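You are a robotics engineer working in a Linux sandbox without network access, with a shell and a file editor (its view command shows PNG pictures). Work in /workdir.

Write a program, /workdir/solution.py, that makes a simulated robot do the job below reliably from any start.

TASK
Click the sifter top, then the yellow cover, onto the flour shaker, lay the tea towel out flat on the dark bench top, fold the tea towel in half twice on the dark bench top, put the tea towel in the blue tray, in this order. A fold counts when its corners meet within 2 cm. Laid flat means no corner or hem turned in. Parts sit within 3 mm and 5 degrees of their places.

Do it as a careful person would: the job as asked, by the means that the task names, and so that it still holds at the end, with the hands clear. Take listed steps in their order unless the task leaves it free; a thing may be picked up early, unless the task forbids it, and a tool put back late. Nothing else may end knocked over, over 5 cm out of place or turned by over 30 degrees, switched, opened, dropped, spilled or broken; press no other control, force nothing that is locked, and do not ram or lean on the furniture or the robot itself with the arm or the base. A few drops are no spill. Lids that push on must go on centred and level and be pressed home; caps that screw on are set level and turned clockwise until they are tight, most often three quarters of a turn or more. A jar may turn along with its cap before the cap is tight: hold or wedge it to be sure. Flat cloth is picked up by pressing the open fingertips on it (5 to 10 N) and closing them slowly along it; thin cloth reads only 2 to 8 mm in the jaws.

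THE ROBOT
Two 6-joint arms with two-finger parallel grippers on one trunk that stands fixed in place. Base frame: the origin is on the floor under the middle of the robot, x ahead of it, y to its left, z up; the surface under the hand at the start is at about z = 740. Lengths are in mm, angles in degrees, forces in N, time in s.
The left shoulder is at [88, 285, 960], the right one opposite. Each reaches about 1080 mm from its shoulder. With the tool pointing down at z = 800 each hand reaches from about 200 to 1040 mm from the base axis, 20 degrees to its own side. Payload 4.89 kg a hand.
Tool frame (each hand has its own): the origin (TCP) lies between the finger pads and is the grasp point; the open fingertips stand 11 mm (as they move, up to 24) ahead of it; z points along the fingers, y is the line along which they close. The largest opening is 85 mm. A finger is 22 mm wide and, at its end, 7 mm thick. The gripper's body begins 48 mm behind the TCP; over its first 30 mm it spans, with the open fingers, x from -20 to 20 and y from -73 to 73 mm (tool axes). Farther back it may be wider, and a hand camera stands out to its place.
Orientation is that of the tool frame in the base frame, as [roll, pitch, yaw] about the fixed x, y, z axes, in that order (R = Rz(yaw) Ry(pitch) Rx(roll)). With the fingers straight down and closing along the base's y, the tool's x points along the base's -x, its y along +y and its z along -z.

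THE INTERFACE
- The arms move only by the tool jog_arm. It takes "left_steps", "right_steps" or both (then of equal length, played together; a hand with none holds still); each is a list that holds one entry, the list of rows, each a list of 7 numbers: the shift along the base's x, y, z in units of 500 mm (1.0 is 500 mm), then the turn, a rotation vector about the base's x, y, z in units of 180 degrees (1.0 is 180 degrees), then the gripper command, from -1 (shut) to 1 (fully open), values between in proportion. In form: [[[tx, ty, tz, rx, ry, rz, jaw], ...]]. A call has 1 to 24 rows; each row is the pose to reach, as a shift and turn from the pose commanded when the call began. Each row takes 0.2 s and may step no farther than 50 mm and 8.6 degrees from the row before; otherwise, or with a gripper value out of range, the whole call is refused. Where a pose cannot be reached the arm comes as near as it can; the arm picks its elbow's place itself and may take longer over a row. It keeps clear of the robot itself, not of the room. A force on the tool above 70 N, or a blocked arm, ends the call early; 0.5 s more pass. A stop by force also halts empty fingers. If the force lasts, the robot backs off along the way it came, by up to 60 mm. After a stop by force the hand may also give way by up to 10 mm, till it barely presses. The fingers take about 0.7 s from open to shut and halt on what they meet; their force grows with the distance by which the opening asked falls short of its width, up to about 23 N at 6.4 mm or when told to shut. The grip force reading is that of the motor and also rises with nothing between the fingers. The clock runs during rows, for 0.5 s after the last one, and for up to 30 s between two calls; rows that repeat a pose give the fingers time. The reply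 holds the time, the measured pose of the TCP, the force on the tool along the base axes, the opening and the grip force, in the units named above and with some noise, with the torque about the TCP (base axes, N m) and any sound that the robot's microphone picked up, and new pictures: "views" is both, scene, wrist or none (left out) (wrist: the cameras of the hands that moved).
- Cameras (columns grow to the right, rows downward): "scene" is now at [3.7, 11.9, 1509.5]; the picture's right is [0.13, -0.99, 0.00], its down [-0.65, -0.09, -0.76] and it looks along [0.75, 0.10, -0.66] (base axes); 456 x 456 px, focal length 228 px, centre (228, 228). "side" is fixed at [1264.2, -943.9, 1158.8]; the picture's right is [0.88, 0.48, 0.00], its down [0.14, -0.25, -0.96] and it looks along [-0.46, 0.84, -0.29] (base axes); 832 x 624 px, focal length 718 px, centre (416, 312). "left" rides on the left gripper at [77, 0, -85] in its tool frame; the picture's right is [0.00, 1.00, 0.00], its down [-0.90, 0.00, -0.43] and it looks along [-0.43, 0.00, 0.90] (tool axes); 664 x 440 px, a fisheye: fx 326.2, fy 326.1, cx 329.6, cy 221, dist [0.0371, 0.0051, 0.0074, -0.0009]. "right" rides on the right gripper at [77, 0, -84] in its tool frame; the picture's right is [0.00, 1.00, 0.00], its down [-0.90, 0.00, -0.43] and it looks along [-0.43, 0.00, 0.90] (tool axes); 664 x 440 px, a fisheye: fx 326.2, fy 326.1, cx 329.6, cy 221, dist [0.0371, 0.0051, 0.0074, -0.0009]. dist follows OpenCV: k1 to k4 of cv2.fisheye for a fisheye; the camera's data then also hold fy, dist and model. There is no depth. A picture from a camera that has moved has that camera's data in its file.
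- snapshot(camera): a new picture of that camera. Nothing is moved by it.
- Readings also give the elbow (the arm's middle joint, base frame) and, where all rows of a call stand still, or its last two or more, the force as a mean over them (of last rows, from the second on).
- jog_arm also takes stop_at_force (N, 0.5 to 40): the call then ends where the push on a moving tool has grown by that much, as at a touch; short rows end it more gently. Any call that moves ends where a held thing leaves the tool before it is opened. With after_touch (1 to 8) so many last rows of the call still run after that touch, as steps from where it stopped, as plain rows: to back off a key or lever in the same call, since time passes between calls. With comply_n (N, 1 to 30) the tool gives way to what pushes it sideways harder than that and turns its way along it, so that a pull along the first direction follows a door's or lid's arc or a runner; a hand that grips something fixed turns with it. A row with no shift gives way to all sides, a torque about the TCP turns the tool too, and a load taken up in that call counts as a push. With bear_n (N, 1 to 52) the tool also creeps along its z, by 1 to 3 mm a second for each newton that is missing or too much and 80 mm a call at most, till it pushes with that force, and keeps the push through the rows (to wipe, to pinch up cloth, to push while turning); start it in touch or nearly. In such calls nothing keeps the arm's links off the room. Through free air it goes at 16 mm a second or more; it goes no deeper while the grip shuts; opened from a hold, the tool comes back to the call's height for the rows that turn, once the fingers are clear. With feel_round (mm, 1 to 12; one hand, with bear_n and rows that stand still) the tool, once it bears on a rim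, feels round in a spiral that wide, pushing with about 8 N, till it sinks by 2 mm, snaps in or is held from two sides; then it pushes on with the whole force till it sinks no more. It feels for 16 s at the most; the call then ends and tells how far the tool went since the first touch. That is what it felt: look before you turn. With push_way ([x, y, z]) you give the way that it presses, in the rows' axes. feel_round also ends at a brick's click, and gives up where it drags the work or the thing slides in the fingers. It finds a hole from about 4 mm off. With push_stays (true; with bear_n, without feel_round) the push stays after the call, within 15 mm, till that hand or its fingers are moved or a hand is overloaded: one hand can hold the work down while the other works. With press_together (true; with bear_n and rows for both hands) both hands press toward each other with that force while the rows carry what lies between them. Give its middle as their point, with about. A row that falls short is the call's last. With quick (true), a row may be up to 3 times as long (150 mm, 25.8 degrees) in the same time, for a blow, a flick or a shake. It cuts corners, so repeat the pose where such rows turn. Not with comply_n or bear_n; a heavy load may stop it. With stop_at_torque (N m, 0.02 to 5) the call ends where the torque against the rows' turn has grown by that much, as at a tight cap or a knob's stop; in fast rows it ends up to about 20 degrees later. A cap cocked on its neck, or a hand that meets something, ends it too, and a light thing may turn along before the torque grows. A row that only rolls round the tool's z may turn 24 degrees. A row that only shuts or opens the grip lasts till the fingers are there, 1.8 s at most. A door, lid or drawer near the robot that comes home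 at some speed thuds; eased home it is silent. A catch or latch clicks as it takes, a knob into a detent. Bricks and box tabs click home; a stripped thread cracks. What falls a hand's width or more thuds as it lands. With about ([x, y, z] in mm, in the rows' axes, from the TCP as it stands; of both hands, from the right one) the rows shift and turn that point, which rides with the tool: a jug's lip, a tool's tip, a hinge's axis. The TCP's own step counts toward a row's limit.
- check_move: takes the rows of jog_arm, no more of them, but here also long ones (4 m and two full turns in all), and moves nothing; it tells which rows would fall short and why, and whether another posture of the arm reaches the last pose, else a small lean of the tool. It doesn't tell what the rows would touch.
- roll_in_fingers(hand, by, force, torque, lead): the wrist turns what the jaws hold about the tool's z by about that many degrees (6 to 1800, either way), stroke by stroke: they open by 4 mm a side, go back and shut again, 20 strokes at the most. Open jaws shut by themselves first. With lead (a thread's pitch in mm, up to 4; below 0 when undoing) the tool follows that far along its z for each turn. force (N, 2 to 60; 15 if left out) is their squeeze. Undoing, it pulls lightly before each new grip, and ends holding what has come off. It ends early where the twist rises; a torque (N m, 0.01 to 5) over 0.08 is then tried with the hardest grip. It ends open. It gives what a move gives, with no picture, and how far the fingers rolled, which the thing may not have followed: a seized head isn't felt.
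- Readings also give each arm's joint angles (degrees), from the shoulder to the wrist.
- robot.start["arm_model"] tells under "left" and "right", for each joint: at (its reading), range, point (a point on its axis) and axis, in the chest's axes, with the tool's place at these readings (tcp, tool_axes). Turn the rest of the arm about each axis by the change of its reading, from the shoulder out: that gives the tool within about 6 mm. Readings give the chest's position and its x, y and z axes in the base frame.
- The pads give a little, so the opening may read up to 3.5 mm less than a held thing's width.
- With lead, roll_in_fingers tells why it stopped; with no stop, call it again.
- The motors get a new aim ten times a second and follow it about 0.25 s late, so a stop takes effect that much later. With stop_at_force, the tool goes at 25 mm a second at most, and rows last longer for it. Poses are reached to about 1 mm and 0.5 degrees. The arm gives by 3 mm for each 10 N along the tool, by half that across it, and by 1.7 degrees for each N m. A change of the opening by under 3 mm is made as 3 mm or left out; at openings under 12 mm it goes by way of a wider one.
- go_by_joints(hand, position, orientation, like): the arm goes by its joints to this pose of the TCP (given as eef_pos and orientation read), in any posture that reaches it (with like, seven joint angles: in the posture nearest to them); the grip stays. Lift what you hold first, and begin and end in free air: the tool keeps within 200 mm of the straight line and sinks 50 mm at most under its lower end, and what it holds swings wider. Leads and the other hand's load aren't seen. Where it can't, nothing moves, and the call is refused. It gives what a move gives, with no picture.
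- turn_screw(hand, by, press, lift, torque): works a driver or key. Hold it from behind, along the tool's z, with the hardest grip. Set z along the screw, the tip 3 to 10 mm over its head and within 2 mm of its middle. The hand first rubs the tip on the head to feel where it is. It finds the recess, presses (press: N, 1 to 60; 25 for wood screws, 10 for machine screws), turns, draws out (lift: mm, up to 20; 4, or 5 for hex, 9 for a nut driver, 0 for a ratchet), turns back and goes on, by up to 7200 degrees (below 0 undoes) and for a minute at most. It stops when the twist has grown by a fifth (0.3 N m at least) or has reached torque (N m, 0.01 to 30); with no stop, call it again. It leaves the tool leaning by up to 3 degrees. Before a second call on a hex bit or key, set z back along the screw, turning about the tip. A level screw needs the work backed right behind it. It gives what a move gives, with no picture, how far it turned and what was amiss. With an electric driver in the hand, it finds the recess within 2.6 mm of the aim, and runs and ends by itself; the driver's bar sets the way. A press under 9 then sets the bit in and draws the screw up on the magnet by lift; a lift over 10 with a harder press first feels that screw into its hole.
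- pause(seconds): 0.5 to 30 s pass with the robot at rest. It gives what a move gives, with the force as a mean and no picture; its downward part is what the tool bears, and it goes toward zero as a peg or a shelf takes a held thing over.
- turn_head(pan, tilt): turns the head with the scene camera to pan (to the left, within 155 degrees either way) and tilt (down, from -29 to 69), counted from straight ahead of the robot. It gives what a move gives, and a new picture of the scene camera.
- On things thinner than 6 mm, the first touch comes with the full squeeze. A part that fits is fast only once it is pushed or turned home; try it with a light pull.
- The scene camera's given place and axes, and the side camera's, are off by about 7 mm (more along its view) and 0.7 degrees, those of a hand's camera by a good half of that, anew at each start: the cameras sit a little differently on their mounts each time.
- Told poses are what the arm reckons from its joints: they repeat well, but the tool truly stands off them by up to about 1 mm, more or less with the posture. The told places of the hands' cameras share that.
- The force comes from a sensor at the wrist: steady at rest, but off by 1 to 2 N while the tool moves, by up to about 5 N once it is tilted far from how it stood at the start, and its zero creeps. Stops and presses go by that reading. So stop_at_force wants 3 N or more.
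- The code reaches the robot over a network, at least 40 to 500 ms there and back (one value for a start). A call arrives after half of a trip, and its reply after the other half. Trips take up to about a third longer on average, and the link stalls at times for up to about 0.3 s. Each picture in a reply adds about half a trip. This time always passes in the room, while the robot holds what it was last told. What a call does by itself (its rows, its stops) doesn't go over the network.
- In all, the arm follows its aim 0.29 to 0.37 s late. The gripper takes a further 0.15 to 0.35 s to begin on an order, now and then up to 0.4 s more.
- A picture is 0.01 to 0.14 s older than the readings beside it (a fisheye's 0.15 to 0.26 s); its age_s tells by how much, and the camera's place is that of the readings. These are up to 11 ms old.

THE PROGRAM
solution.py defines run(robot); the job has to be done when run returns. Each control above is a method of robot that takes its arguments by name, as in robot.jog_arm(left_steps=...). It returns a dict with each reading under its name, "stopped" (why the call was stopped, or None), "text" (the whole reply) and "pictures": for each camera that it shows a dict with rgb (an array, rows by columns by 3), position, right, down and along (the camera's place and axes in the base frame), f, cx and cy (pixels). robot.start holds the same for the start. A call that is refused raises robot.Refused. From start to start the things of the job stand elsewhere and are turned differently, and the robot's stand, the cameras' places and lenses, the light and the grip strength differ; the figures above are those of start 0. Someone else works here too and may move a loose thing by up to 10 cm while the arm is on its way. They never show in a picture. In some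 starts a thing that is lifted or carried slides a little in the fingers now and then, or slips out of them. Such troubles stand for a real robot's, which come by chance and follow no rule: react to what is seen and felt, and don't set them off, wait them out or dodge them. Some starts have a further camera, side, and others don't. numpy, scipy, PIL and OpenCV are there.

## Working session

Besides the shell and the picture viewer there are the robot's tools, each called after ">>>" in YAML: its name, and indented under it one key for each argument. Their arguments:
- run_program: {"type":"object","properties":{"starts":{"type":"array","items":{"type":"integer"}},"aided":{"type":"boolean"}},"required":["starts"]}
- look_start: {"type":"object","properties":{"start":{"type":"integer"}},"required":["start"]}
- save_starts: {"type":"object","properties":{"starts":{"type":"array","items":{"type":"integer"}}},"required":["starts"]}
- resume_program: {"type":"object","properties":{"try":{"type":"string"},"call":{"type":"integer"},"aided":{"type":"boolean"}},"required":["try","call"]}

Start 0 reads:
t: 0.0
left_eef_pos: [552.7, 385.1, 1064.2]
left_orientation: [180.0, 0.1, 179.6]
left_wrist_force: [0.0, 0.0, 0.0]
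left_ft_torque: [0.0, 0.0, 0.0]
left_gripper_width: 85.1
left_grasp_force: 0.0
left_joint angles: [-11.7, -1.3, 0.0, 102.9, 101.7, 90.0, -12.1]
left_elbow: [53.0, 410.9, 1384.9]
right_eef_pos: [556.6, -66.1, 1046.2]
right_orientation: [180.0, 0.0, 179.9]
right_wrist_force: [0.0, 0.0, 0.0]
right_ft_torque: [0.0, 0.0, 0.0]
right_gripper_width: 85.1
right_grasp_force: 0.0
right_joint angles: [22.8, 15.2, 0.0, 86.9, 102.1, 90.0, 22.9]
right_elbow: [159.9, -369.9, 1369.8]
chest position: [-0.1, 0.1, 960.2]
chest axes: [[1.0, -0.0004, 0.0], [0.0004, 1.0, 0.0], [0.0, 0.0, 1.0]]
head pan, tilt: [7.6, 41.0]
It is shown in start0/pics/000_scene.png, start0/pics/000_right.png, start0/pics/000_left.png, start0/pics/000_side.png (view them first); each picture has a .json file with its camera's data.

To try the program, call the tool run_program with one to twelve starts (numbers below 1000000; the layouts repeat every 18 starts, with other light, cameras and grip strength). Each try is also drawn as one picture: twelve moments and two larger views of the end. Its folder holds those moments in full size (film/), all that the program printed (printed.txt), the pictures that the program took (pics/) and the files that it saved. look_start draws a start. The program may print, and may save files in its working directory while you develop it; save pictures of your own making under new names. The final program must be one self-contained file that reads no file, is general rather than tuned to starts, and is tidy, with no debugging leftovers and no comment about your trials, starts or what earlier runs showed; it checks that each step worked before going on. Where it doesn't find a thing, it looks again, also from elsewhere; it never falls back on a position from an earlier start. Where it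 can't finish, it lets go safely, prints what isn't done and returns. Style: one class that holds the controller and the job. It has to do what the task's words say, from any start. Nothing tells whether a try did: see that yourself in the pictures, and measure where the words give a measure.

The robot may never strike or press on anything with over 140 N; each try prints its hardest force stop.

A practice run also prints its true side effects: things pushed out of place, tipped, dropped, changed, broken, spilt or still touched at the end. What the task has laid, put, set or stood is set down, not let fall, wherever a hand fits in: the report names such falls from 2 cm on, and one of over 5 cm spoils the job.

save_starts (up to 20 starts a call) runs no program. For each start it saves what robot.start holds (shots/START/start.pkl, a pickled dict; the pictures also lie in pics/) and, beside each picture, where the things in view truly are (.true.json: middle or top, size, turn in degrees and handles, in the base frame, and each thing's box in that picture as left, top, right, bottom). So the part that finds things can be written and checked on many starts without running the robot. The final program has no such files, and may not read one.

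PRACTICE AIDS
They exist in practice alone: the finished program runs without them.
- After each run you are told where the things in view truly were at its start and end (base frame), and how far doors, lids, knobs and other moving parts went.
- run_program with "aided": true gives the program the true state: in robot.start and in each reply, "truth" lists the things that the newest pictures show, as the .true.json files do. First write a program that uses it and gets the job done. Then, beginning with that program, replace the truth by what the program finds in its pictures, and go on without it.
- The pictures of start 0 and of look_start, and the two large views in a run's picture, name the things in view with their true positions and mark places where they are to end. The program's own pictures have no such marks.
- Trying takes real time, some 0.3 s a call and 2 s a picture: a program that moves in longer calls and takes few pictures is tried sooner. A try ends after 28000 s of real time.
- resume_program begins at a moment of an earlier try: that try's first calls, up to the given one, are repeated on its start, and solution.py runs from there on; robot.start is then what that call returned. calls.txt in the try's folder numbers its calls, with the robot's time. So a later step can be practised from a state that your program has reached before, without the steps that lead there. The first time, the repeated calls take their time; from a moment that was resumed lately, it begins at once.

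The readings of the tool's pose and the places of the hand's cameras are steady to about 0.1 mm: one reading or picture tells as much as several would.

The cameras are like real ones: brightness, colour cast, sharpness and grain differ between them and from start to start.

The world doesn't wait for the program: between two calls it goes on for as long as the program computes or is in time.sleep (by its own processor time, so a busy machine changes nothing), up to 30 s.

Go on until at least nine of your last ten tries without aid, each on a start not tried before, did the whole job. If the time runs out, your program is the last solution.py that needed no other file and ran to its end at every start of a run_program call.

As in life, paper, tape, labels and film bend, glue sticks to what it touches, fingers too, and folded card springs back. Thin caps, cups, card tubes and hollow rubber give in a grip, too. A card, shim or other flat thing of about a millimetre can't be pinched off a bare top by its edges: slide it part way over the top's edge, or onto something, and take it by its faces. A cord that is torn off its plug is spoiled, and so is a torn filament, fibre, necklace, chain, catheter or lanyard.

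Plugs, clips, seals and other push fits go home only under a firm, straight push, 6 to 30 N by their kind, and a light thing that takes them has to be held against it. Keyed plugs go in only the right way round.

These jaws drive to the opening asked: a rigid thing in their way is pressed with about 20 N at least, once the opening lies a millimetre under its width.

```bash
cd /workdir; ls -laR . | head -50; cat start0/pics/*.json; nproc; free -g; python3 -c "import cv2, numpy, scipy; print(cv2.__version__, numpy.__version__, scipy.__version__)"; pip list 2>/dev/null
```

```text
.:
total 16
drwxr-xr-x  4 agent agent 4096 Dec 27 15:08 .
drwxr-xr-x 22 root  root  4096 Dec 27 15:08 ..
drwxr-xr-x  2 agent agent 4096 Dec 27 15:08 pics
drwxr-xr-x  3 agent agent 4096 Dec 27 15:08 start0

./pics:
total 8
drwxr-xr-x 2 agent agent 4096 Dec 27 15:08 .
drwxr-xr-x 4 agent agent 4096 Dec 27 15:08 ..

./start0:
total 12
drwxr-xr-x 3 agent agent 4096 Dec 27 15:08 .
drwxr-xr-x 4 agent agent 4096 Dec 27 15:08 ..
drwxr-xr-x 2 agent agent 4096 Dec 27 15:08 pics

./start0/pics:
total 1644
drwxr-xr-x 2 agent agent   4096 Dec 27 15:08 .
drwxr-xr-x 3 agent agent   4096 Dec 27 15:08 ..
-rw-r--r-- 1 agent agent    268 Jan  1  1970 000_left.json
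-rw-r--r-- 1 agent agent 335103 Jan  1  1970 000_left.png
-rw-r--r-- 1 agent agent    267 Jan  1  1970 000_right.json
-rw-r--r-- 1 agent agent 325897 Jan  1  1970 000_right.png
-rw-r--r-- 1 agent agent    189 Jan  1  1970 000_scene.json
-rw-r--r-- 1 agent agent 313052 Jan  1  1970 000_scene.png
-rw-r--r-- 1 agent agent    196 Jan  1  1970 000_side.json
-rw-r--r-- 1 agent agent 676039 Jan  1  1970 000_side.png
{"position": [476.6, 385.1, 1148.6], "right": [0.0067, 1.0, -0.0001], "down": [0.9014, -0.006, 0.4331], "along": [0.4331, -0.003, -0.9014], "f": 326.2, "cx": 329.6, "cy": 221.0, "fy": 326.1, "dist": [0.0371, 0.0051, 0.0074, -0.0009], "model": "fisheye", "age_s": 0.19}{"position": [480.2, -66.3, 1130.2], "right": [0.0016, 1.0, 0.0], "down": [0.9019, -0.0014, 0.4319], "along": [0.4319, -0.0006, -0.9019], "f": 326.2, "cx": 329.6, "cy": 221.0, "fy": 326.1, "dist": [0.0371, 0.0051, 0.0074, -0.0009], "model": "fisheye", "age_s": 0.188}{"position": [3.7, 11.9, 1509.5], "right": [0.1311, -0.9914, 0.0], "down": [-0.65, -0.086, -0.7551], "along": [0.7486, 0.099, -0.6556], "f": 228.2, "cx": 228.0, "cy": 228.0, "age_s": 0.051}{"position": [1264.2, -943.9, 1158.8], "right": [0.8778, 0.479, 0.0], "down": [0.1379, -0.2527, -0.9577], "along": [-0.4587, 0.8407, -0.2879], "f": 717.8, "cx": 416.0, "cy": 312.0, "age_s": 0.041}2
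               total        used        free      shared  buff/cache   available
Mem:               3           0           3           0           0           3
Swap:              0           0           0
4.12.0 2.3.5 1.16.1
```

View /workdir/start0/pics/000_scene.png

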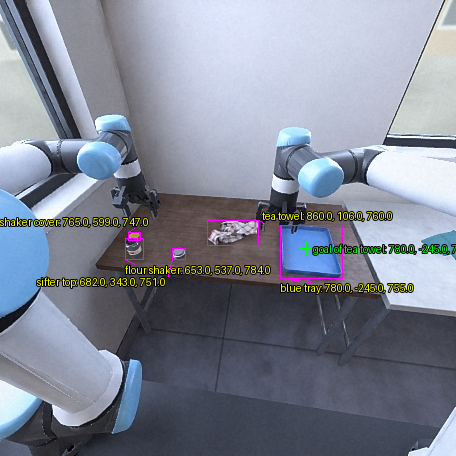

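View /workdir/start0/pics/000_side.png

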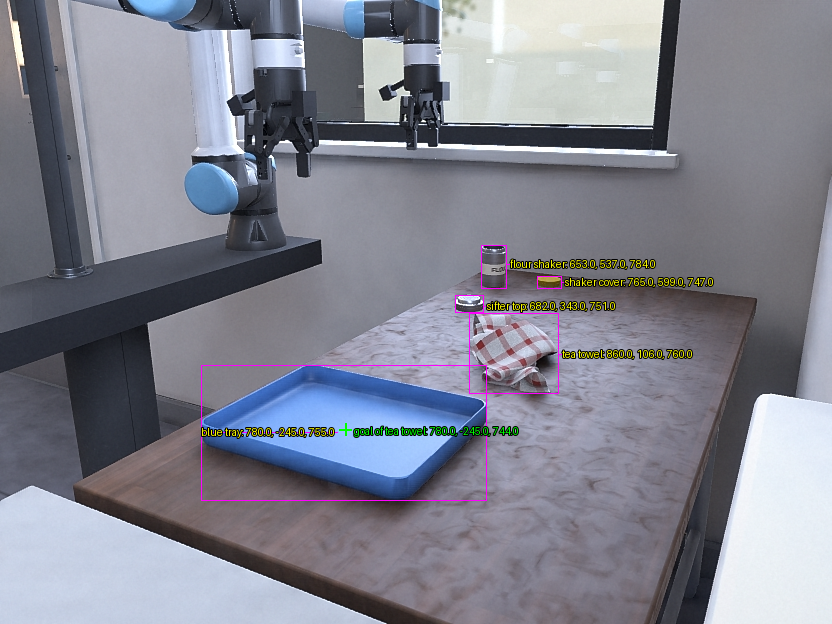

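View /workdir/start0/pics/000_left.png

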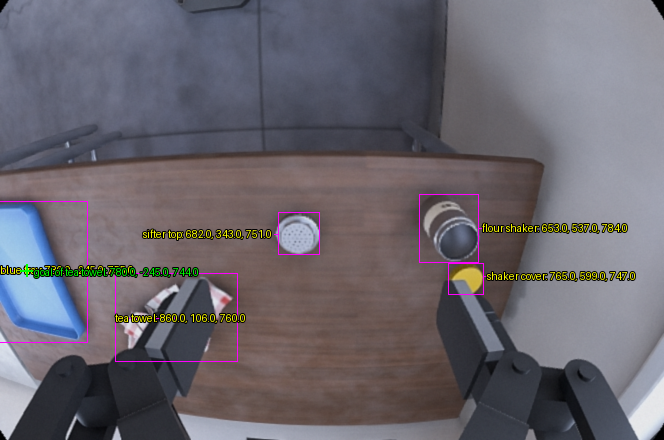

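View /workdir/start0/pics/000_right.png

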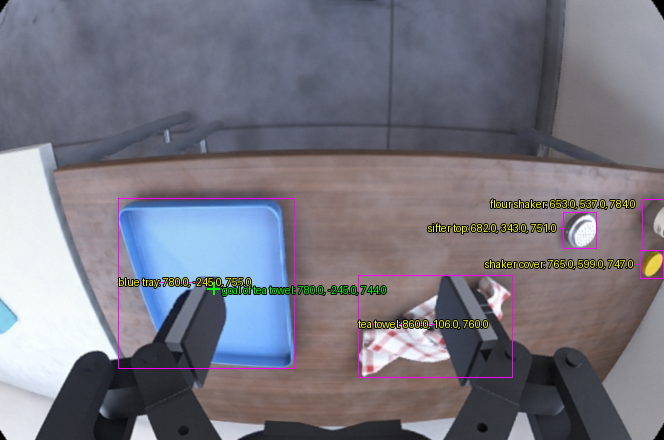

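>>> save_starts:
  starts: [0,1,2,3,4,5,6,7,8,9,10,11,12,13,14,15,16,17]

```text
shots/0: start.pkl, pics/000_scene.true.json, pics/000_right.true.json, pics/000_left.true.json, pics/000_side.true.json
shots/1: start.pkl, pics/000_scene.true.json, pics/000_right.true.json, pics/000_left.true.json, pics/000_side.true.json
shots/2: start.pkl, pics/000_scene.true.json, pics/000_right.true.json, pics/000_left.true.json, pics/000_side.true.json
shots/3: start.pkl, pics/000_scene.true.json, pics/000_right.true.json, pics/000_left.true.json, pics/000_side.true.json
shots/4: start.pkl, pics/000_scene.true.json, pics/000_right.true.json, pics/000_left.true.json, pics/000_side.true.json
shots/5: start.pkl, pics/000_scene.true.json, pics/000_right.true.json, pics/000_left.true.json, pics/000_side.true.json
shots/6: start.pkl, pics/000_scene.true.json, pics/000_right.true.json, pics/000_left.true.json, pics/000_side.true.json
shots/7: start.pkl, pics/000_scene.true.json, pics/000_right.true.json, pics/000_left.true.json, pics/000_side.true.json
shots/8: start.pkl, pics/000_scene.true.json, pics/000_right.true.json, pics/000_left.true.json, pics/000_side.true.json
shots/9: start.pkl, pics/000_scene.true.json, pics/000_right.true.json, pics/000_left.true.json, pics/000_side.true.json
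shots/10: start.pkl, pics/000_scene.true.json, pics/000_right.true.json, pics/000_left.true.json, pics/000_side.true.json
shots/11: start.pkl, pics/000_scene.true.json, pics/000_right.true.json, pics/000_left.true.json, pics/000_side.true.json
shots/12: start.pkl, pics/000_scene.true.json, pics/000_right.true.json, pics/000_left.true.json, pics/000_side.true.json
shots/13: start.pkl, pics/000_scene.true.json, pics/000_right.true.json, pics/000_left.true.json, pics/000_side.true.json
shots/14: start.pkl, pics/000_scene.true.json, pics/000_right.true.json, pics/000_left.true.json, pics/000_side.true.json
shots/15: start.pkl, pics/000_scene.true.json, pics/000_right.true.json, pics/000_left.true.json, pics/000_side.true.json
shots/16: start.pkl, pics/000_scene.true.json, pics/000_right.true.json, pics/000_left.true.json, pics/000_side.true.json
shots/17: start.pkl, pics/000_scene.true.json, pics/000_right.true.json, pics/000_left.true.json, pics/000_side.true.json
```

```bash
cd /workdir; ls shots/0 shots/0/pics; cat shots/0/pics/000_scene.true.json; echo; python3 -c "
import pickle
d=pickle.load(open('shots/0/start.pkl','rb'))
for k,v in d.items():
    if k=='pictures':
        for c,p in v.items(): print(c,{a:(b if a!='rgb' else b.shape) for a,b in p.items()})
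    else: print(k,':',v)
"
```

```text
shots/0:
pics
start.pkl

shots/0/pics:
000_left.json
000_left.png
000_left.true.json
000_right.json
000_right.png
000_right.true.json
000_scene.json
000_scene.png
000_scene.true.json
000_side.json
000_side.png
000_side.true.json
{"time_s": 0.0, "things": [{"name": "flour shaker", "centre": [653.0, 537.0, 784.0], "size": [55.0, 55.0, 88.0], "yaw": -114.0, "tilt": 0, "foot_top_z": [740.0, 828.0], "box": [125, 238, 143, 259]}, {"name": "sifter top", "centre": [682.0, 343.0, 751.0], "size": [60.0, 60.0, 22.0], "yaw": 150.0, "tilt": 0, "foot_top_z": [740.0, 762.0], "box": [172, 248, 185, 259]}, {"name": "shaker cover", "centre": [765.0, 599.0, 747.0], "size": [55.0, 55.0, 14.0], "yaw": 11.0, "tilt": 0, "foot_top_z": [740.0, 754.0], "box": [128, 232, 140, 240]}, {"name": "tea towel", "centre": [860.0, 106.0, 760.0], "corners": [[867.0, -11.0, 741.0], [970.0, 1.0, 741.0], [796.0, 233.0, 754.0], [765.0, 182.0, 756.0]], "top_z": 799.0, "own_corners": [[804.0, 229.0, 741.0], [800.0, 120.0, 741.0], [970.0, 1.0, 741.0], [823.0, 46.0, 773.0]], "lies_open": 0.2, "box": [207, 220, 258, 245]}, {"name": "dark bench top", "top": [885.0, 100.0, 740.0], "size": [1180.0, 600.0], "yaw": -90.0}, {"name": "linen tray", "top": [780.0, -245.0, 744.0], "size": [229.0, 294.0], "yaw": -90.0}, {"name": "blue tray", "centre": [780.0, -245.0, 755.0], "size": [235.0, 300.0, 30.0], "yaw": -90.0, "tilt": 0, "foot_top_z": [740.0, 770.0], "box": [280, 225, 342, 278]}]}
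stopped : None
text : t: 0.0
left_eef_pos: [552.7, 385.1, 1064.2]
left_orientation: [180.0, 0.1, 179.6]
left_wrist_force: [0.0, 0.0, 0.0]
left_ft_torque: [0.0, 0.0, 0.0]
left_gripper_width: 85.1
left_grasp_force: 0.0
left_joint angles: [-11.7, -1.3, 0.0, 102.9, 101.7, 90.0, -12.1]
left_elbow: [53.0, 410.9, 1384.9]
right_eef_pos: [556.6, -66.1, 1046.2]
right_orientation: [180.0, 0.0, 179.9]
right_wrist_force: [0.0, 0.0, 0.0]
right_ft_torque: [0.0, 0.0, 0.0]
right_gripper_width: 85.1
right_grasp_force: 0.0
right_joint angles: [22.8, 15.2, 0.0, 86.9, 102.1, 90.0, 22.9]
right_elbow: [159.9, -369.9, 1369.8]
chest position: [-0.1, 0.1, 960.2]
chest axes: [[1.0, -0.0004, 0.0], [0.0004, 1.0, 0.0], [0.0, 0.0, 1.0]]
head pan, tilt: [7.6, 41.0]
t : 0.0
left_eef_pos : [552.7, 385.1, 1064.2]
left_orientation : [180.0, 0.1, 179.6]
left_wrist_force : [0.0, 0.0, 0.0]
left_ft_torque : [0.0, 0.0, 0.0]
left_gripper_width : 85.1
left_grasp_force : 0.0
left_joint angles : [-11.7, -1.3, 0.0, 102.9, 101.7, 90.0, -12.1]
left_elbow : [53.0, 410.9, 1384.9]
right_eef_pos : [556.6, -66.1, 1046.2]
right_orientation : [180.0, 0.0, 179.9]
right_wrist_force : [0.0, 0.0, 0.0]
right_ft_torque : [0.0, 0.0, 0.0]
right_gripper_width : 85.1
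right_grasp_force : 0.0
right_joint angles : [22.8, 15.2, 0.0, 86.9, 102.1, 90.0, 22.9]
right_elbow : [159.9, -369.9, 1369.8]
chest position : [-0.1, 0.1, 960.2]
chest axes : [[1.0, -0.0004, 0.0], [0.0004, 1.0, 0.0], [0.0, 0.0, 1.0]]
head pan, tilt : [7.6, 41.0]
scene {'position': array([   3.7,   11.9, 1509.5]), 'right': array([ 0.1311, -0.9914,  0.    ]), 'down': array([-0.65  , -0.086 , -0.7551]), 'along': array([ 0.7486,  0.099 , -0.6556]), 'f': 228.2, 'cx': 228.0, 'cy': 228.0, 'age_s': 0.051, 'rgb': (456, 456, 3)}
right {'position': array([ 480.2,  -66.3, 1130.2]), 'right': array([0.0016, 1.    , 0.    ]), 'down': array([ 0.9019, -0.0014,  0.4319]), 'along': array([ 4.319e-01, -6.000e-04, -9.019e-01]), 'f': 326.2, 'cx': 329.6, 'cy': 221.0, 'fy': 326.1, 'dist': array([ 0.0371,  0.0051,  0.0074, -0.0009]), 'model': 'fisheye', 'age_s': 0.188, 'rgb': (440, 664, 3)}
left {'position': array([ 476.6,  385.1, 1148.6]), 'right': array([ 6.7e-03,  1.0e+00, -1.0e-04]), 'down': array([ 0.9014, -0.006 ,  0.4331]), 'along': array([ 0.4331, -0.003 , -0.9014]), 'f': 326.2, 'cx': 329.6, 'cy': 221.0, 'fy': 326.1, 'dist': array([ 0.0371,  0.0051,  0.0074, -0.0009]), 'model': 'fisheye', 'age_s': 0.19, 'rgb': (440, 664, 3)}
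side {'position': array([1264.2, -943.9, 1158.8]), 'right': array([0.8778, 0.479 , 0.    ]), 'down': array([ 0.1379, -0.2527, -0.9577]), 'along': array([-0.4587,  0.8407, -0.2879]), 'f': 717.8, 'cx': 416.0, 'cy': 312.0, 'age_s': 0.041, 'rgb': (624, 832, 3)}
arm_model : {'left': {'at': [-11.75, -1.25, 0.0, 102.86, 101.73, 90.0, -12.1], 'range': [[-170.0, 170.0], [-95.0, 112.0], [0.0, 0.0], [2.0, 164.0], [-66.0, 273.0], [-170.0, 170.0], [-175.0, 175.0]], 'point': [[60.0, 420.0, 0.0], [88.1, 284.9, 0.0], [88.1, 284.9, 0.0], [52.3, 411.3, 424.9], [428.3, 489.4, 346.0], [454.1, 365.1, 346.0], [552.3, 385.5, 246.3]], 'axis': [[0.0, 0.0, -1.0], [-0.2036, 0.9791, 0.0], [0.0, 0.0, 0.0], [-0.2036, 0.9791, 0.0], [0.2036, -0.9791, 0.0], [0.9791, 0.2036, 0.0021], [-0.0021, -0.0005, 1.0]], 'slides': [False, False, False, False, False, False, False], 'tcp': [552.5, 385.6, 104.2], 'tool_axes': [[-1.0, 0.0062, -0.0021], [0.0062, 1.0, 0.0005], [0.0021, 0.0005, -1.0]]}, 'right': {'at': [22.79, 15.22, 0.0, 86.87, 102.15, 89.99, 22.85], 'range': [[-170.0, 170.0], [-95.0, 112.0], [0.0, 0.0], [2.0, 164.0], [-66.0, 273.0], [-170.0, 170.0], [-175.0, 175.0]], 'point': [[60.0, -420.0, 0.0], [6.6, -292.8, 0.0], [6.6, -292.8, 0.0], [160.1, -370.3, 410.1], [513.5, -221.9, 328.0], [464.3, -104.8, 328.0], [556.6, -66.0, 228.1]], 'axis': [[0.0, 0.0, 1.0], [-0.3873, 0.9219, 0.0], [0.0, 0.0, 0.0], [-0.3873, 0.9219, 0.0], [0.3873, -0.9219, 0.0], [-0.9219, -0.3873, -0.001], [0.0009, 0.0006, -1.0]], 'slides': [False, False, False, False, False, False, False], 'tcp': [556.7, -65.9, 86.1], 'tool_axes': [[-1.0, 0.0011, -0.0009], [0.0011, 1.0, 0.0006], [0.0009, 0.0006, -1.0]]}}
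```

```bash
cd /workdir; mkdir -p tmp; python3 -c "
import pickle,cv2,numpy as np
for cam in ['scene','side','left','right']:
    ims=[]
    for s in range(18):
        d=pickle.load(open(f'shots/{s}/start.pkl','rb'))
        im=d['pictures'][cam]['rgb'][:,:,::-1].copy()
        if cam=='scene': im=cv2.resize(im,(456,456))
        else: im=cv2.resize(im,(560,380))
        cv2.putText(im,str(s),(5,25),0,0.8,(0,255,0),2)
        ims.append(im)
    for h in range(2):
        cv2.imwrite(f'tmp/all_{cam}{h}.png',np.vstack([np.hstack(ims[h*9+3*i:h*9+3*i+3]) for i in range(3)]))
"
```

```text
(no output)
```

View /workdir/tmp/all_scene0.png

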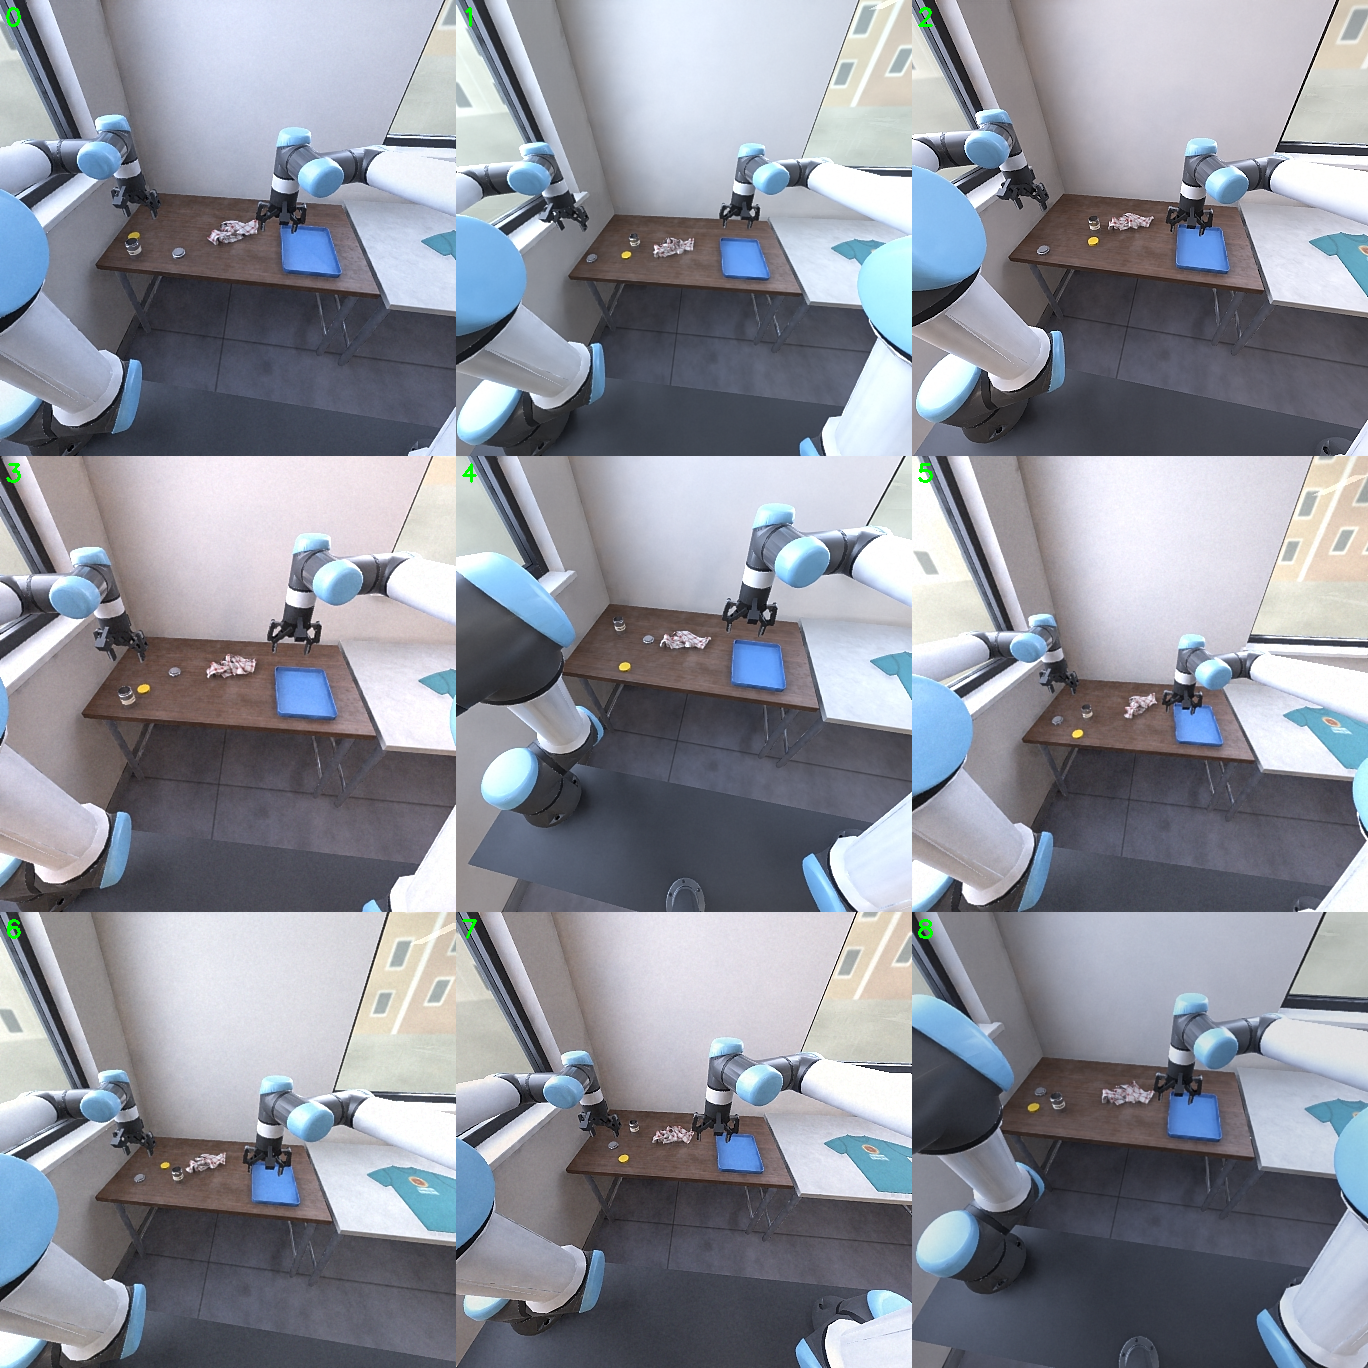

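View /workdir/tmp/all_side1.png

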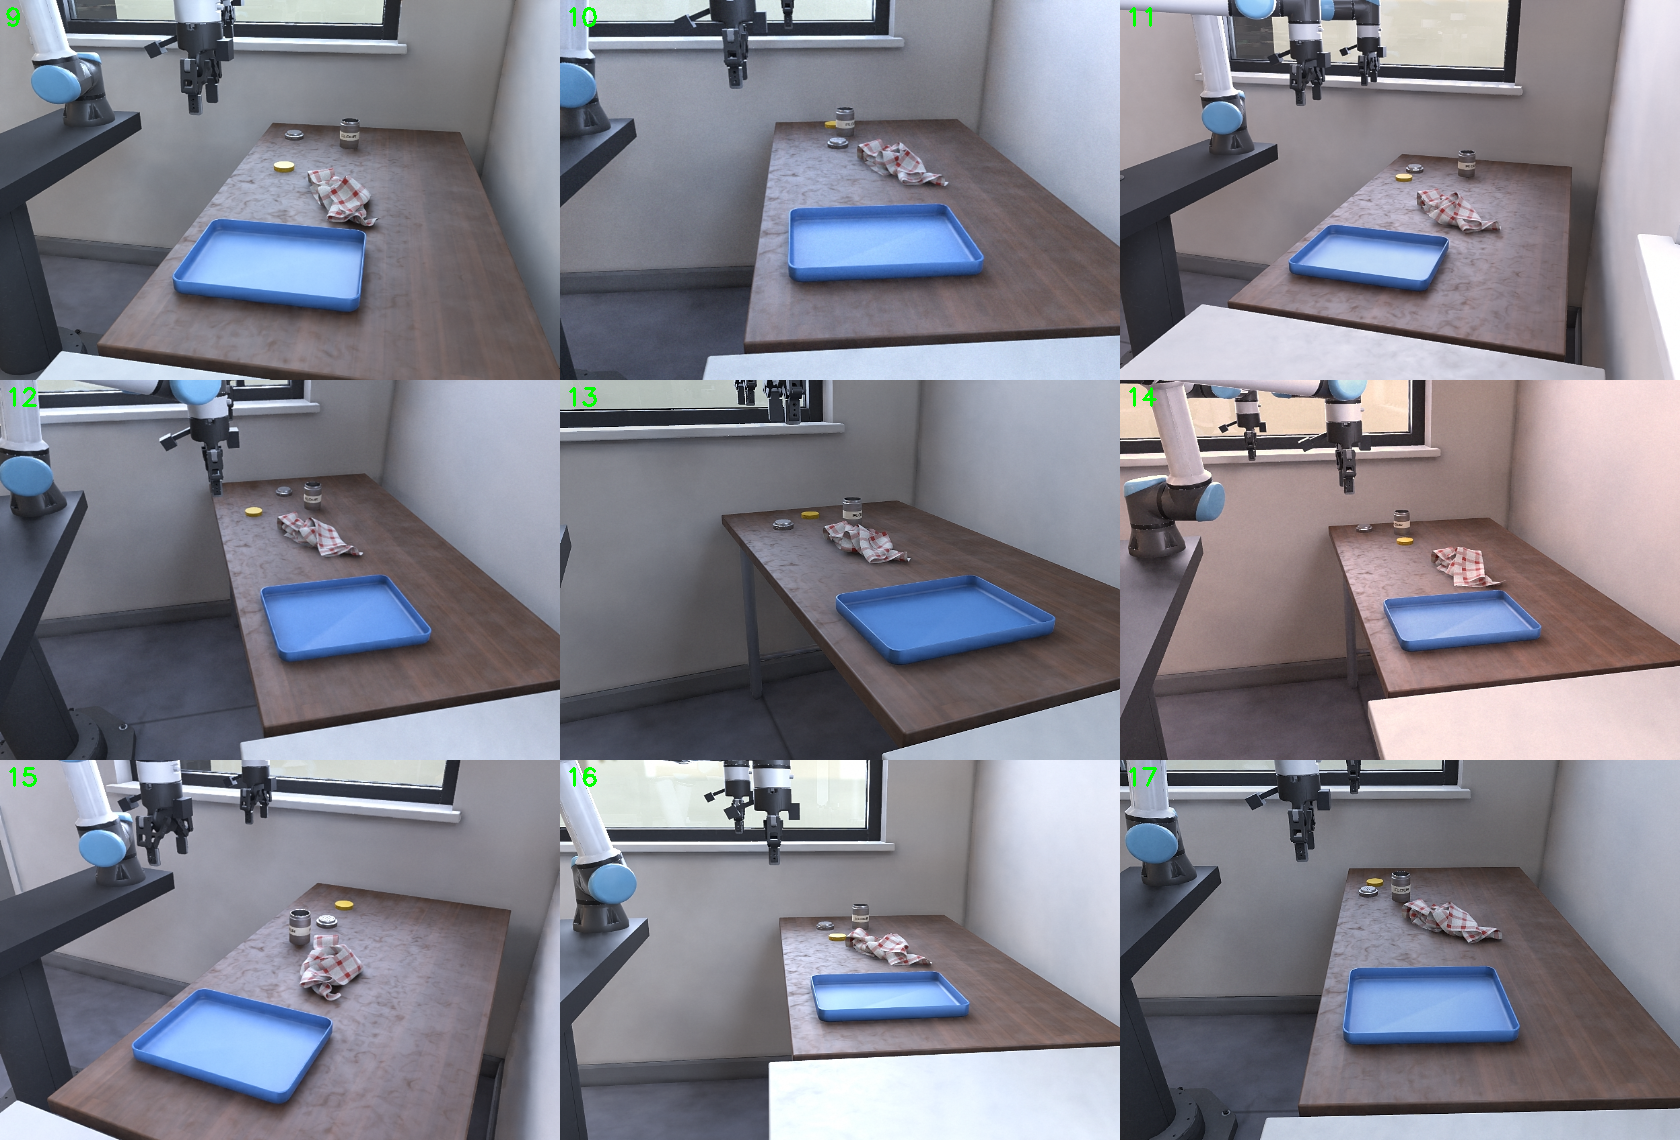

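```bash
cd /workdir; python3 -c "
import pickle,json
for s in range(18):
    d=pickle.load(open(f'shots/{s}/start.pkl','rb'))
    T={}
    for c in d['pictures']:
        for t in json.load(open(f'shots/{s}/pics/000_{c}.true.json'))['things']: T[t['name']]=t
    print(s,'L',d['left_eef_pos'],'R',d['right_eef_pos'],d['head pan, tilt'])
    print('   ',' | '.join(f\"{n[:8]} {[int(x) for x in t.get('centre',t.get('top'))]} {[int(x) for x in t.get('size',[])]} {t.get('yaw','')} {t.get('lies_open','')}\" for n,t in T.items() if n!='linen tray'))
"
```

```text
0 L [552.7, 385.1, 1064.2] R [556.6, -66.1, 1046.2] [7.6, 41.0]
    flour sh [653, 537, 784] [55, 55, 88] -114.0  | sifter t [682, 343, 751] [60, 60, 22] 150.0  | shaker c [765, 599, 747] [55, 55, 14] 11.0  | tea towe [860, 106, 760] []  0.2 | dark ben [885, 100, 740] [1180, 600] -90.0  | blue tra [780, -245, 755] [235, 300, 30] -90.0 
1 L [527.8, 493.4, 1108.1] R [614.3, -141.0, 1093.2] [5.8, 36.6]
    flour sh [832, 403, 784] [55, 55, 88] 114.0  | sifter t [701, 624, 751] [60, 60, 22] -149.0  | shaker c [743, 432, 747] [55, 55, 14] -81.0  | tea towe [831, 166, 761] []  0.19 | dark ben [885, 100, 740] [1180, 600] -90.0  | blue tra [780, -245, 755] [235, 300, 30] -90.0 
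2 L [537.4, 505.1, 1095.4] R [558.9, -40.9, 1035.2] [9.9, 39.9]
    flour sh [834, 428, 784] [55, 55, 88] 172.0  | sifter t [637, 635, 751] [60, 60, 22] 76.0  | shaker c [740, 408, 747] [55, 55, 14] -52.0  | tea towe [920, 249, 762] []  0.17 | dark ben [885, 200, 740] [1180, 600] -90.0  | blue tra [780, -145, 755] [235, 300, 30] -90.0 
3 L [553.9, 378.7, 1068.1] R [606.2, -119.8, 1089.4] [5.1, 43.0]
    flour sh [643, 507, 784] [55, 55, 88] -159.0  | sifter t [865, 368, 751] [60, 60, 22] -104.0  | shaker c [733, 479, 747] [55, 55, 14] 155.0  | tea towe [923, 84, 762] []  0.19 | dark ben [885, 100, 740] [1180, 600] -90.0  | blue tra [780, -245, 755] [235, 300, 30] -90.0 
4 L [331.9, 703.5, 1080.0] R [556.5, -66.4, 1096.4] [10.1, 50.4]
    flour sh [917, 555, 784] [55, 55, 88] 132.0  | sifter t [867, 379, 751] [60, 60, 22] 164.0  | shaker c [649, 433, 747] [55, 55, 14] -78.0  | tea towe [885, 186, 762] []  0.17 | dark ben [885, 150, 740] [1180, 600] -90.0  | blue tra [780, -195, 755] [235, 300, 30] -90.0 
5 L [575.2, 381.2, 1081.7] R [552.0, -100.8, 1039.1] [5.4, 33.8]
    flour sh [767, 394, 784] [55, 55, 88] -124.0  | sifter t [719, 564, 751] [60, 60, 22] -1.0  | shaker c [632, 406, 747] [55, 55, 14] -40.0  | tea towe [910, 91, 760] []  0.2 | dark ben [885, 100, 740] [1180, 600] -90.0  | blue tra [780, -245, 755] [235, 300, 30] -90.0 
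6 L [529.1, 421.5, 1096.6] R [471.9, -50.5, 1104.3] [6.8, 33.0]
    flour sh [741, 393, 784] [55, 55, 88] 171.0  | sifter t [726, 623, 751] [60, 60, 22] -108.0  | shaker c [849, 520, 747] [55, 55, 14] 50.0  | tea towe [906, 264, 761] []  0.19 | dark ben [885, 200, 740] [1180, 600] -90.0 
7 L [523.9, 363.8, 1053.6] R [470.8, -54.3, 1107.6] [5.3, 42.0]
    flour sh [920, 410, 784] [55, 55, 88] 164.0  | sifter t [774, 506, 751] [60, 60, 22] 6.0  | shaker c [672, 404, 747] [55, 55, 14] -39.0  | tea towe [890, 154, 762] []  0.2 | dark ben [885, 100, 740] [1180, 600] -90.0 
8 L [307.4, 725.4, 1104.1] R [559.4, -31.9, 1020.9] [7.8, 50.4]
    flour sh [740, 505, 784] [55, 55, 88] -53.0  | sifter t [847, 653, 751] [60, 60, 22] -52.0  | shaker c [726, 636, 747] [55, 55, 14] -70.0  | tea towe [880, 198, 762] []  0.19 | dark ben [885, 200, 740] [1180, 600] -90.0  | blue tra [780, -145, 755] [235, 300, 30] -90.0 
9 L [522.0, 358.0, 1090.0] R [629.5, -134.4, 1026.8] [6.5, 48.8]
    flour sh [853, 474, 784] [55, 55, 88] 178.0  | sifter t [680, 530, 751] [60, 60, 22] -69.0  | shaker c [701, 247, 747] [55, 55, 14] 78.0  | tea towe [860, 67, 761] []  0.18 | blue tra [780, -245, 755] [235, 300, 30] -90.0 
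10 L [633.6, 482.2, 1094.7] R [552.4, -95.4, 1031.2] [6.0, 45.1]
    flour sh [792, 510, 784] [55, 55, 88] 47.0  | sifter t [760, 381, 751] [60, 60, 22] 56.0  | shaker c [764, 614, 747] [55, 55, 14] 111.0  | tea towe [884, 168, 760] []  0.18 | dark ben [885, 100, 740] [1180, 600] -90.0  | blue tra [780, -245, 755] [235, 300, 30] -90.0 
11 L [534.7, 506.2, 1069.2] R [560.4, -6.6, 1091.3] [9.6, 43.3]
    flour sh [860, 530, 784] [55, 55, 88] 53.0  | sifter t [685, 526, 751] [60, 60, 22] -173.0  | shaker c [678, 420, 747] [55, 55, 14] 94.0  | tea towe [888, 132, 760] []  0.19 | dark ben [885, 150, 740] [1180, 600] -90.0 
12 L [639.5, 450.0, 1060.9] R [558.2, -47.6, 1009.8] [5.9, 43.8]
    flour sh [890, 379, 784] [55, 55, 88] 152.0  | sifter t [827, 525, 751] [60, 60, 22] -109.0  | shaker c [693, 364, 747] [55, 55, 14] 146.0  | tea towe [825, 143, 760] []  0.17 | dark ben [885, 100, 740] [1180, 600] -90.0  | blue tra [780, -245, 755] [235, 300, 30] -90.0 
13 L [618.4, 477.2, 1118.0] R [555.7, -70.1, 1106.5] [10.4, 40.6]
    flour sh [899, 462, 784] [55, 55, 88] 29.0  | sifter t [710, 516, 751] [60, 60, 22] -3.0  | shaker c [823, 612, 747] [55, 55, 14] -24.0  | tea towe [829, 247, 761] []  0.18 | dark ben [885, 150, 740] [1180, 600] -90.0  | blue tra [780, -195, 755] [235, 300, 30] -90.0 
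14 L [334.6, 743.1, 1036.2] R [560.2, -8.0, 1064.5] [8.7, 35.4]
    flour sh [816, 633, 784] [55, 55, 88] -54.0  | sifter t [694, 700, 751] [60, 60, 22] 110.0  | shaker c [801, 513, 747] [55, 55, 14] -11.0  | tea towe [893, 191, 765] []  0.18 | dark ben [885, 200, 740] [1180, 600] -90.0  | blue tra [780, -145, 755] [235, 300, 30] -90.0 
15 L [492.2, 520.5, 1032.0] R [560.9, 10.5, 1064.6] [4.9, 35.5]
    flour sh [708, 327, 784] [55, 55, 88] -50.0  | sifter t [735, 459, 751] [60, 60, 22] 171.0  | shaker c [735, 608, 747] [55, 55, 14] -6.0  | tea towe [830, 204, 761] []  0.19 | dark ben [885, 200, 740] [1180, 600] -90.0  | blue tra [780, -145, 755] [235, 300, 30] -90.0 
16 L [461.9, 485.4, 1101.0] R [555.4, -73.2, 1065.3] [7.2, 39.4]
    flour sh [841, 579, 784] [55, 55, 88] 4.0  | sifter t [724, 586, 751] [60, 60, 22] 26.0  | shaker c [747, 430, 747] [55, 55, 14] -114.0  | tea towe [852, 237, 762] []  0.19 | blue tra [780, -145, 755] [235, 300, 30] -90.0 
17 L [623.8, 458.8, 1075.8] R [554.7, -77.7, 1029.3] [5.2, 40.9]
    flour sh [752, 362, 784] [55, 55, 88] -174.0  | sifter t [653, 409, 751] [60, 60, 22] 110.0  | shaker c [672, 506, 747] [55, 55, 14] -134.0  | tea towe [859, 151, 762] []  0.18 | dark ben [885, 100, 740] [1180, 600] -90.0  | blue tra [780, -245, 755] [235, 300, 30] -90.0 
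```

```bash
cd /workdir; python3 -c "
import pickle,json,cv2,numpy as np
ims=[]
for s in range(18):
    d=pickle.load(open(f'shots/{s}/start.pkl','rb'))
    for t in json.load(open(f'shots/{s}/pics/000_side.true.json'))['things']:
        if t['name']=='tea towel':
            print(s,[[int(x) for x in c] for c in t['own_corners']],t['top_z'], d['left_orientation'], d['right_orientation'])
            l,tp,r,b=t['box']; cx,cy=(l+r)//2,(tp+b)//2
            im=d['pictures']['side']['rgb'][max(0,cy-50):cy+50,max(0,cx-80):cx+80,::-1]
            ims.append(cv2.resize(im,(480,300),interpolation=cv2.INTER_CUBIC))
cv2.imwrite('tmp/a.png',np.vstack([np.hstack(ims[3*i:3*i+3]) for i in range(4)]))
"
```

```text
0 [[804, 229, 741], [800, 120, 741], [970, 1, 741], [823, 46, 773]] 799.0 [180.0, 0.1, 179.6] [180.0, 0.0, 179.9]
1 [[798, 280, 741], [765, 195, 741], [935, 70, 741], [820, 113, 773]] 814.0 [-180.0, 0.0, 179.9] [-179.9, 0.0, 179.9]
2 [[906, 372, 743], [867, 278, 741], [1002, 139, 741], [894, 172, 769]] 805.0 [180.0, -0.1, 180.0] [180.0, 0.0, 179.9]
3 [[899, 213, 743], [865, 108, 741], [1016, -30, 744], [959, 55, 755]] 814.0 [-180.0, 0.0, 179.9] [180.0, 0.0, -180.0]
4 [[887, 308, 741], [835, 232, 741], [954, 75, 741], [844, 107, 768]] 801.0 [179.9, 0.2, -180.0] [180.0, 0.0, 179.9]
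5 [[813, 184, 741], [838, 86, 741], [1047, 33, 741], [901, 28, 750]] 806.0 [-180.0, 0.0, -180.0] [179.9, 0.0, 180.0]
6 [[845, 386, 741], [844, 278, 741], [1022, 196, 741], [878, 199, 760]] 802.0 [-180.0, -0.1, -180.0] [180.0, 0.0, 180.0]
7 [[881, 279, 743], [835, 191, 741], [973, 38, 759], [909, 105, 749]] 819.0 [179.9, 0.0, -179.8] [-180.0, 0.0, 180.0]
8 [[869, 319, 741], [824, 225, 741], [948, 86, 741], [873, 159, 779]] 805.0 [179.9, 0.1, -180.0] [179.9, 0.1, 179.9]
9 [[828, 194, 741], [804, 98, 741], [955, -36, 754], [839, 29, 776]] 815.0 [-180.0, 0.0, -180.0] [179.9, -0.1, -180.0]
10 [[858, 278, 741], [831, 192, 741], [988, 59, 741], [870, 111, 766]] 807.0 [-180.0, 0.0, -180.0] [-180.0, 0.0, 179.9]
11 [[820, 231, 741], [828, 141, 741], [1026, 92, 741], [907, 60, 770]] 806.0 [179.9, -0.1, 179.8] [180.0, 0.1, 180.0]
12 [[795, 251, 741], [774, 160, 741], [936, 31, 742], [824, 58, 754]] 800.0 [180.0, 0.0, 179.9] [180.0, 0.0, -180.0]
13 [[829, 364, 741], [812, 261, 741], [906, 131, 741], [835, 216, 780]] 802.0 [180.0, 0.0, 179.9] [179.9, 0.0, 179.9]
14 [[886, 304, 741], [838, 213, 741], [978, 76, 751], [871, 98, 748]] 820.0 [180.0, 0.0, 180.0] [-180.0, 0.0, 179.9]
15 [[818, 326, 741], [769, 244, 741], [903, 84, 754], [823, 116, 776]] 812.0 [-180.0, 0.0, -180.0] [179.9, 0.1, 179.8]
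16 [[812, 355, 741], [788, 270, 741], [962, 138, 741], [823, 190, 777]] 800.0 [-180.0, 0.0, -180.0] [179.9, 0.0, 180.0]
17 [[792, 249, 741], [802, 155, 741], [988, 105, 741], [855, 83, 762]] 801.0 [180.0, 0.0, 179.9] [-180.0, 0.0, 180.0]
```

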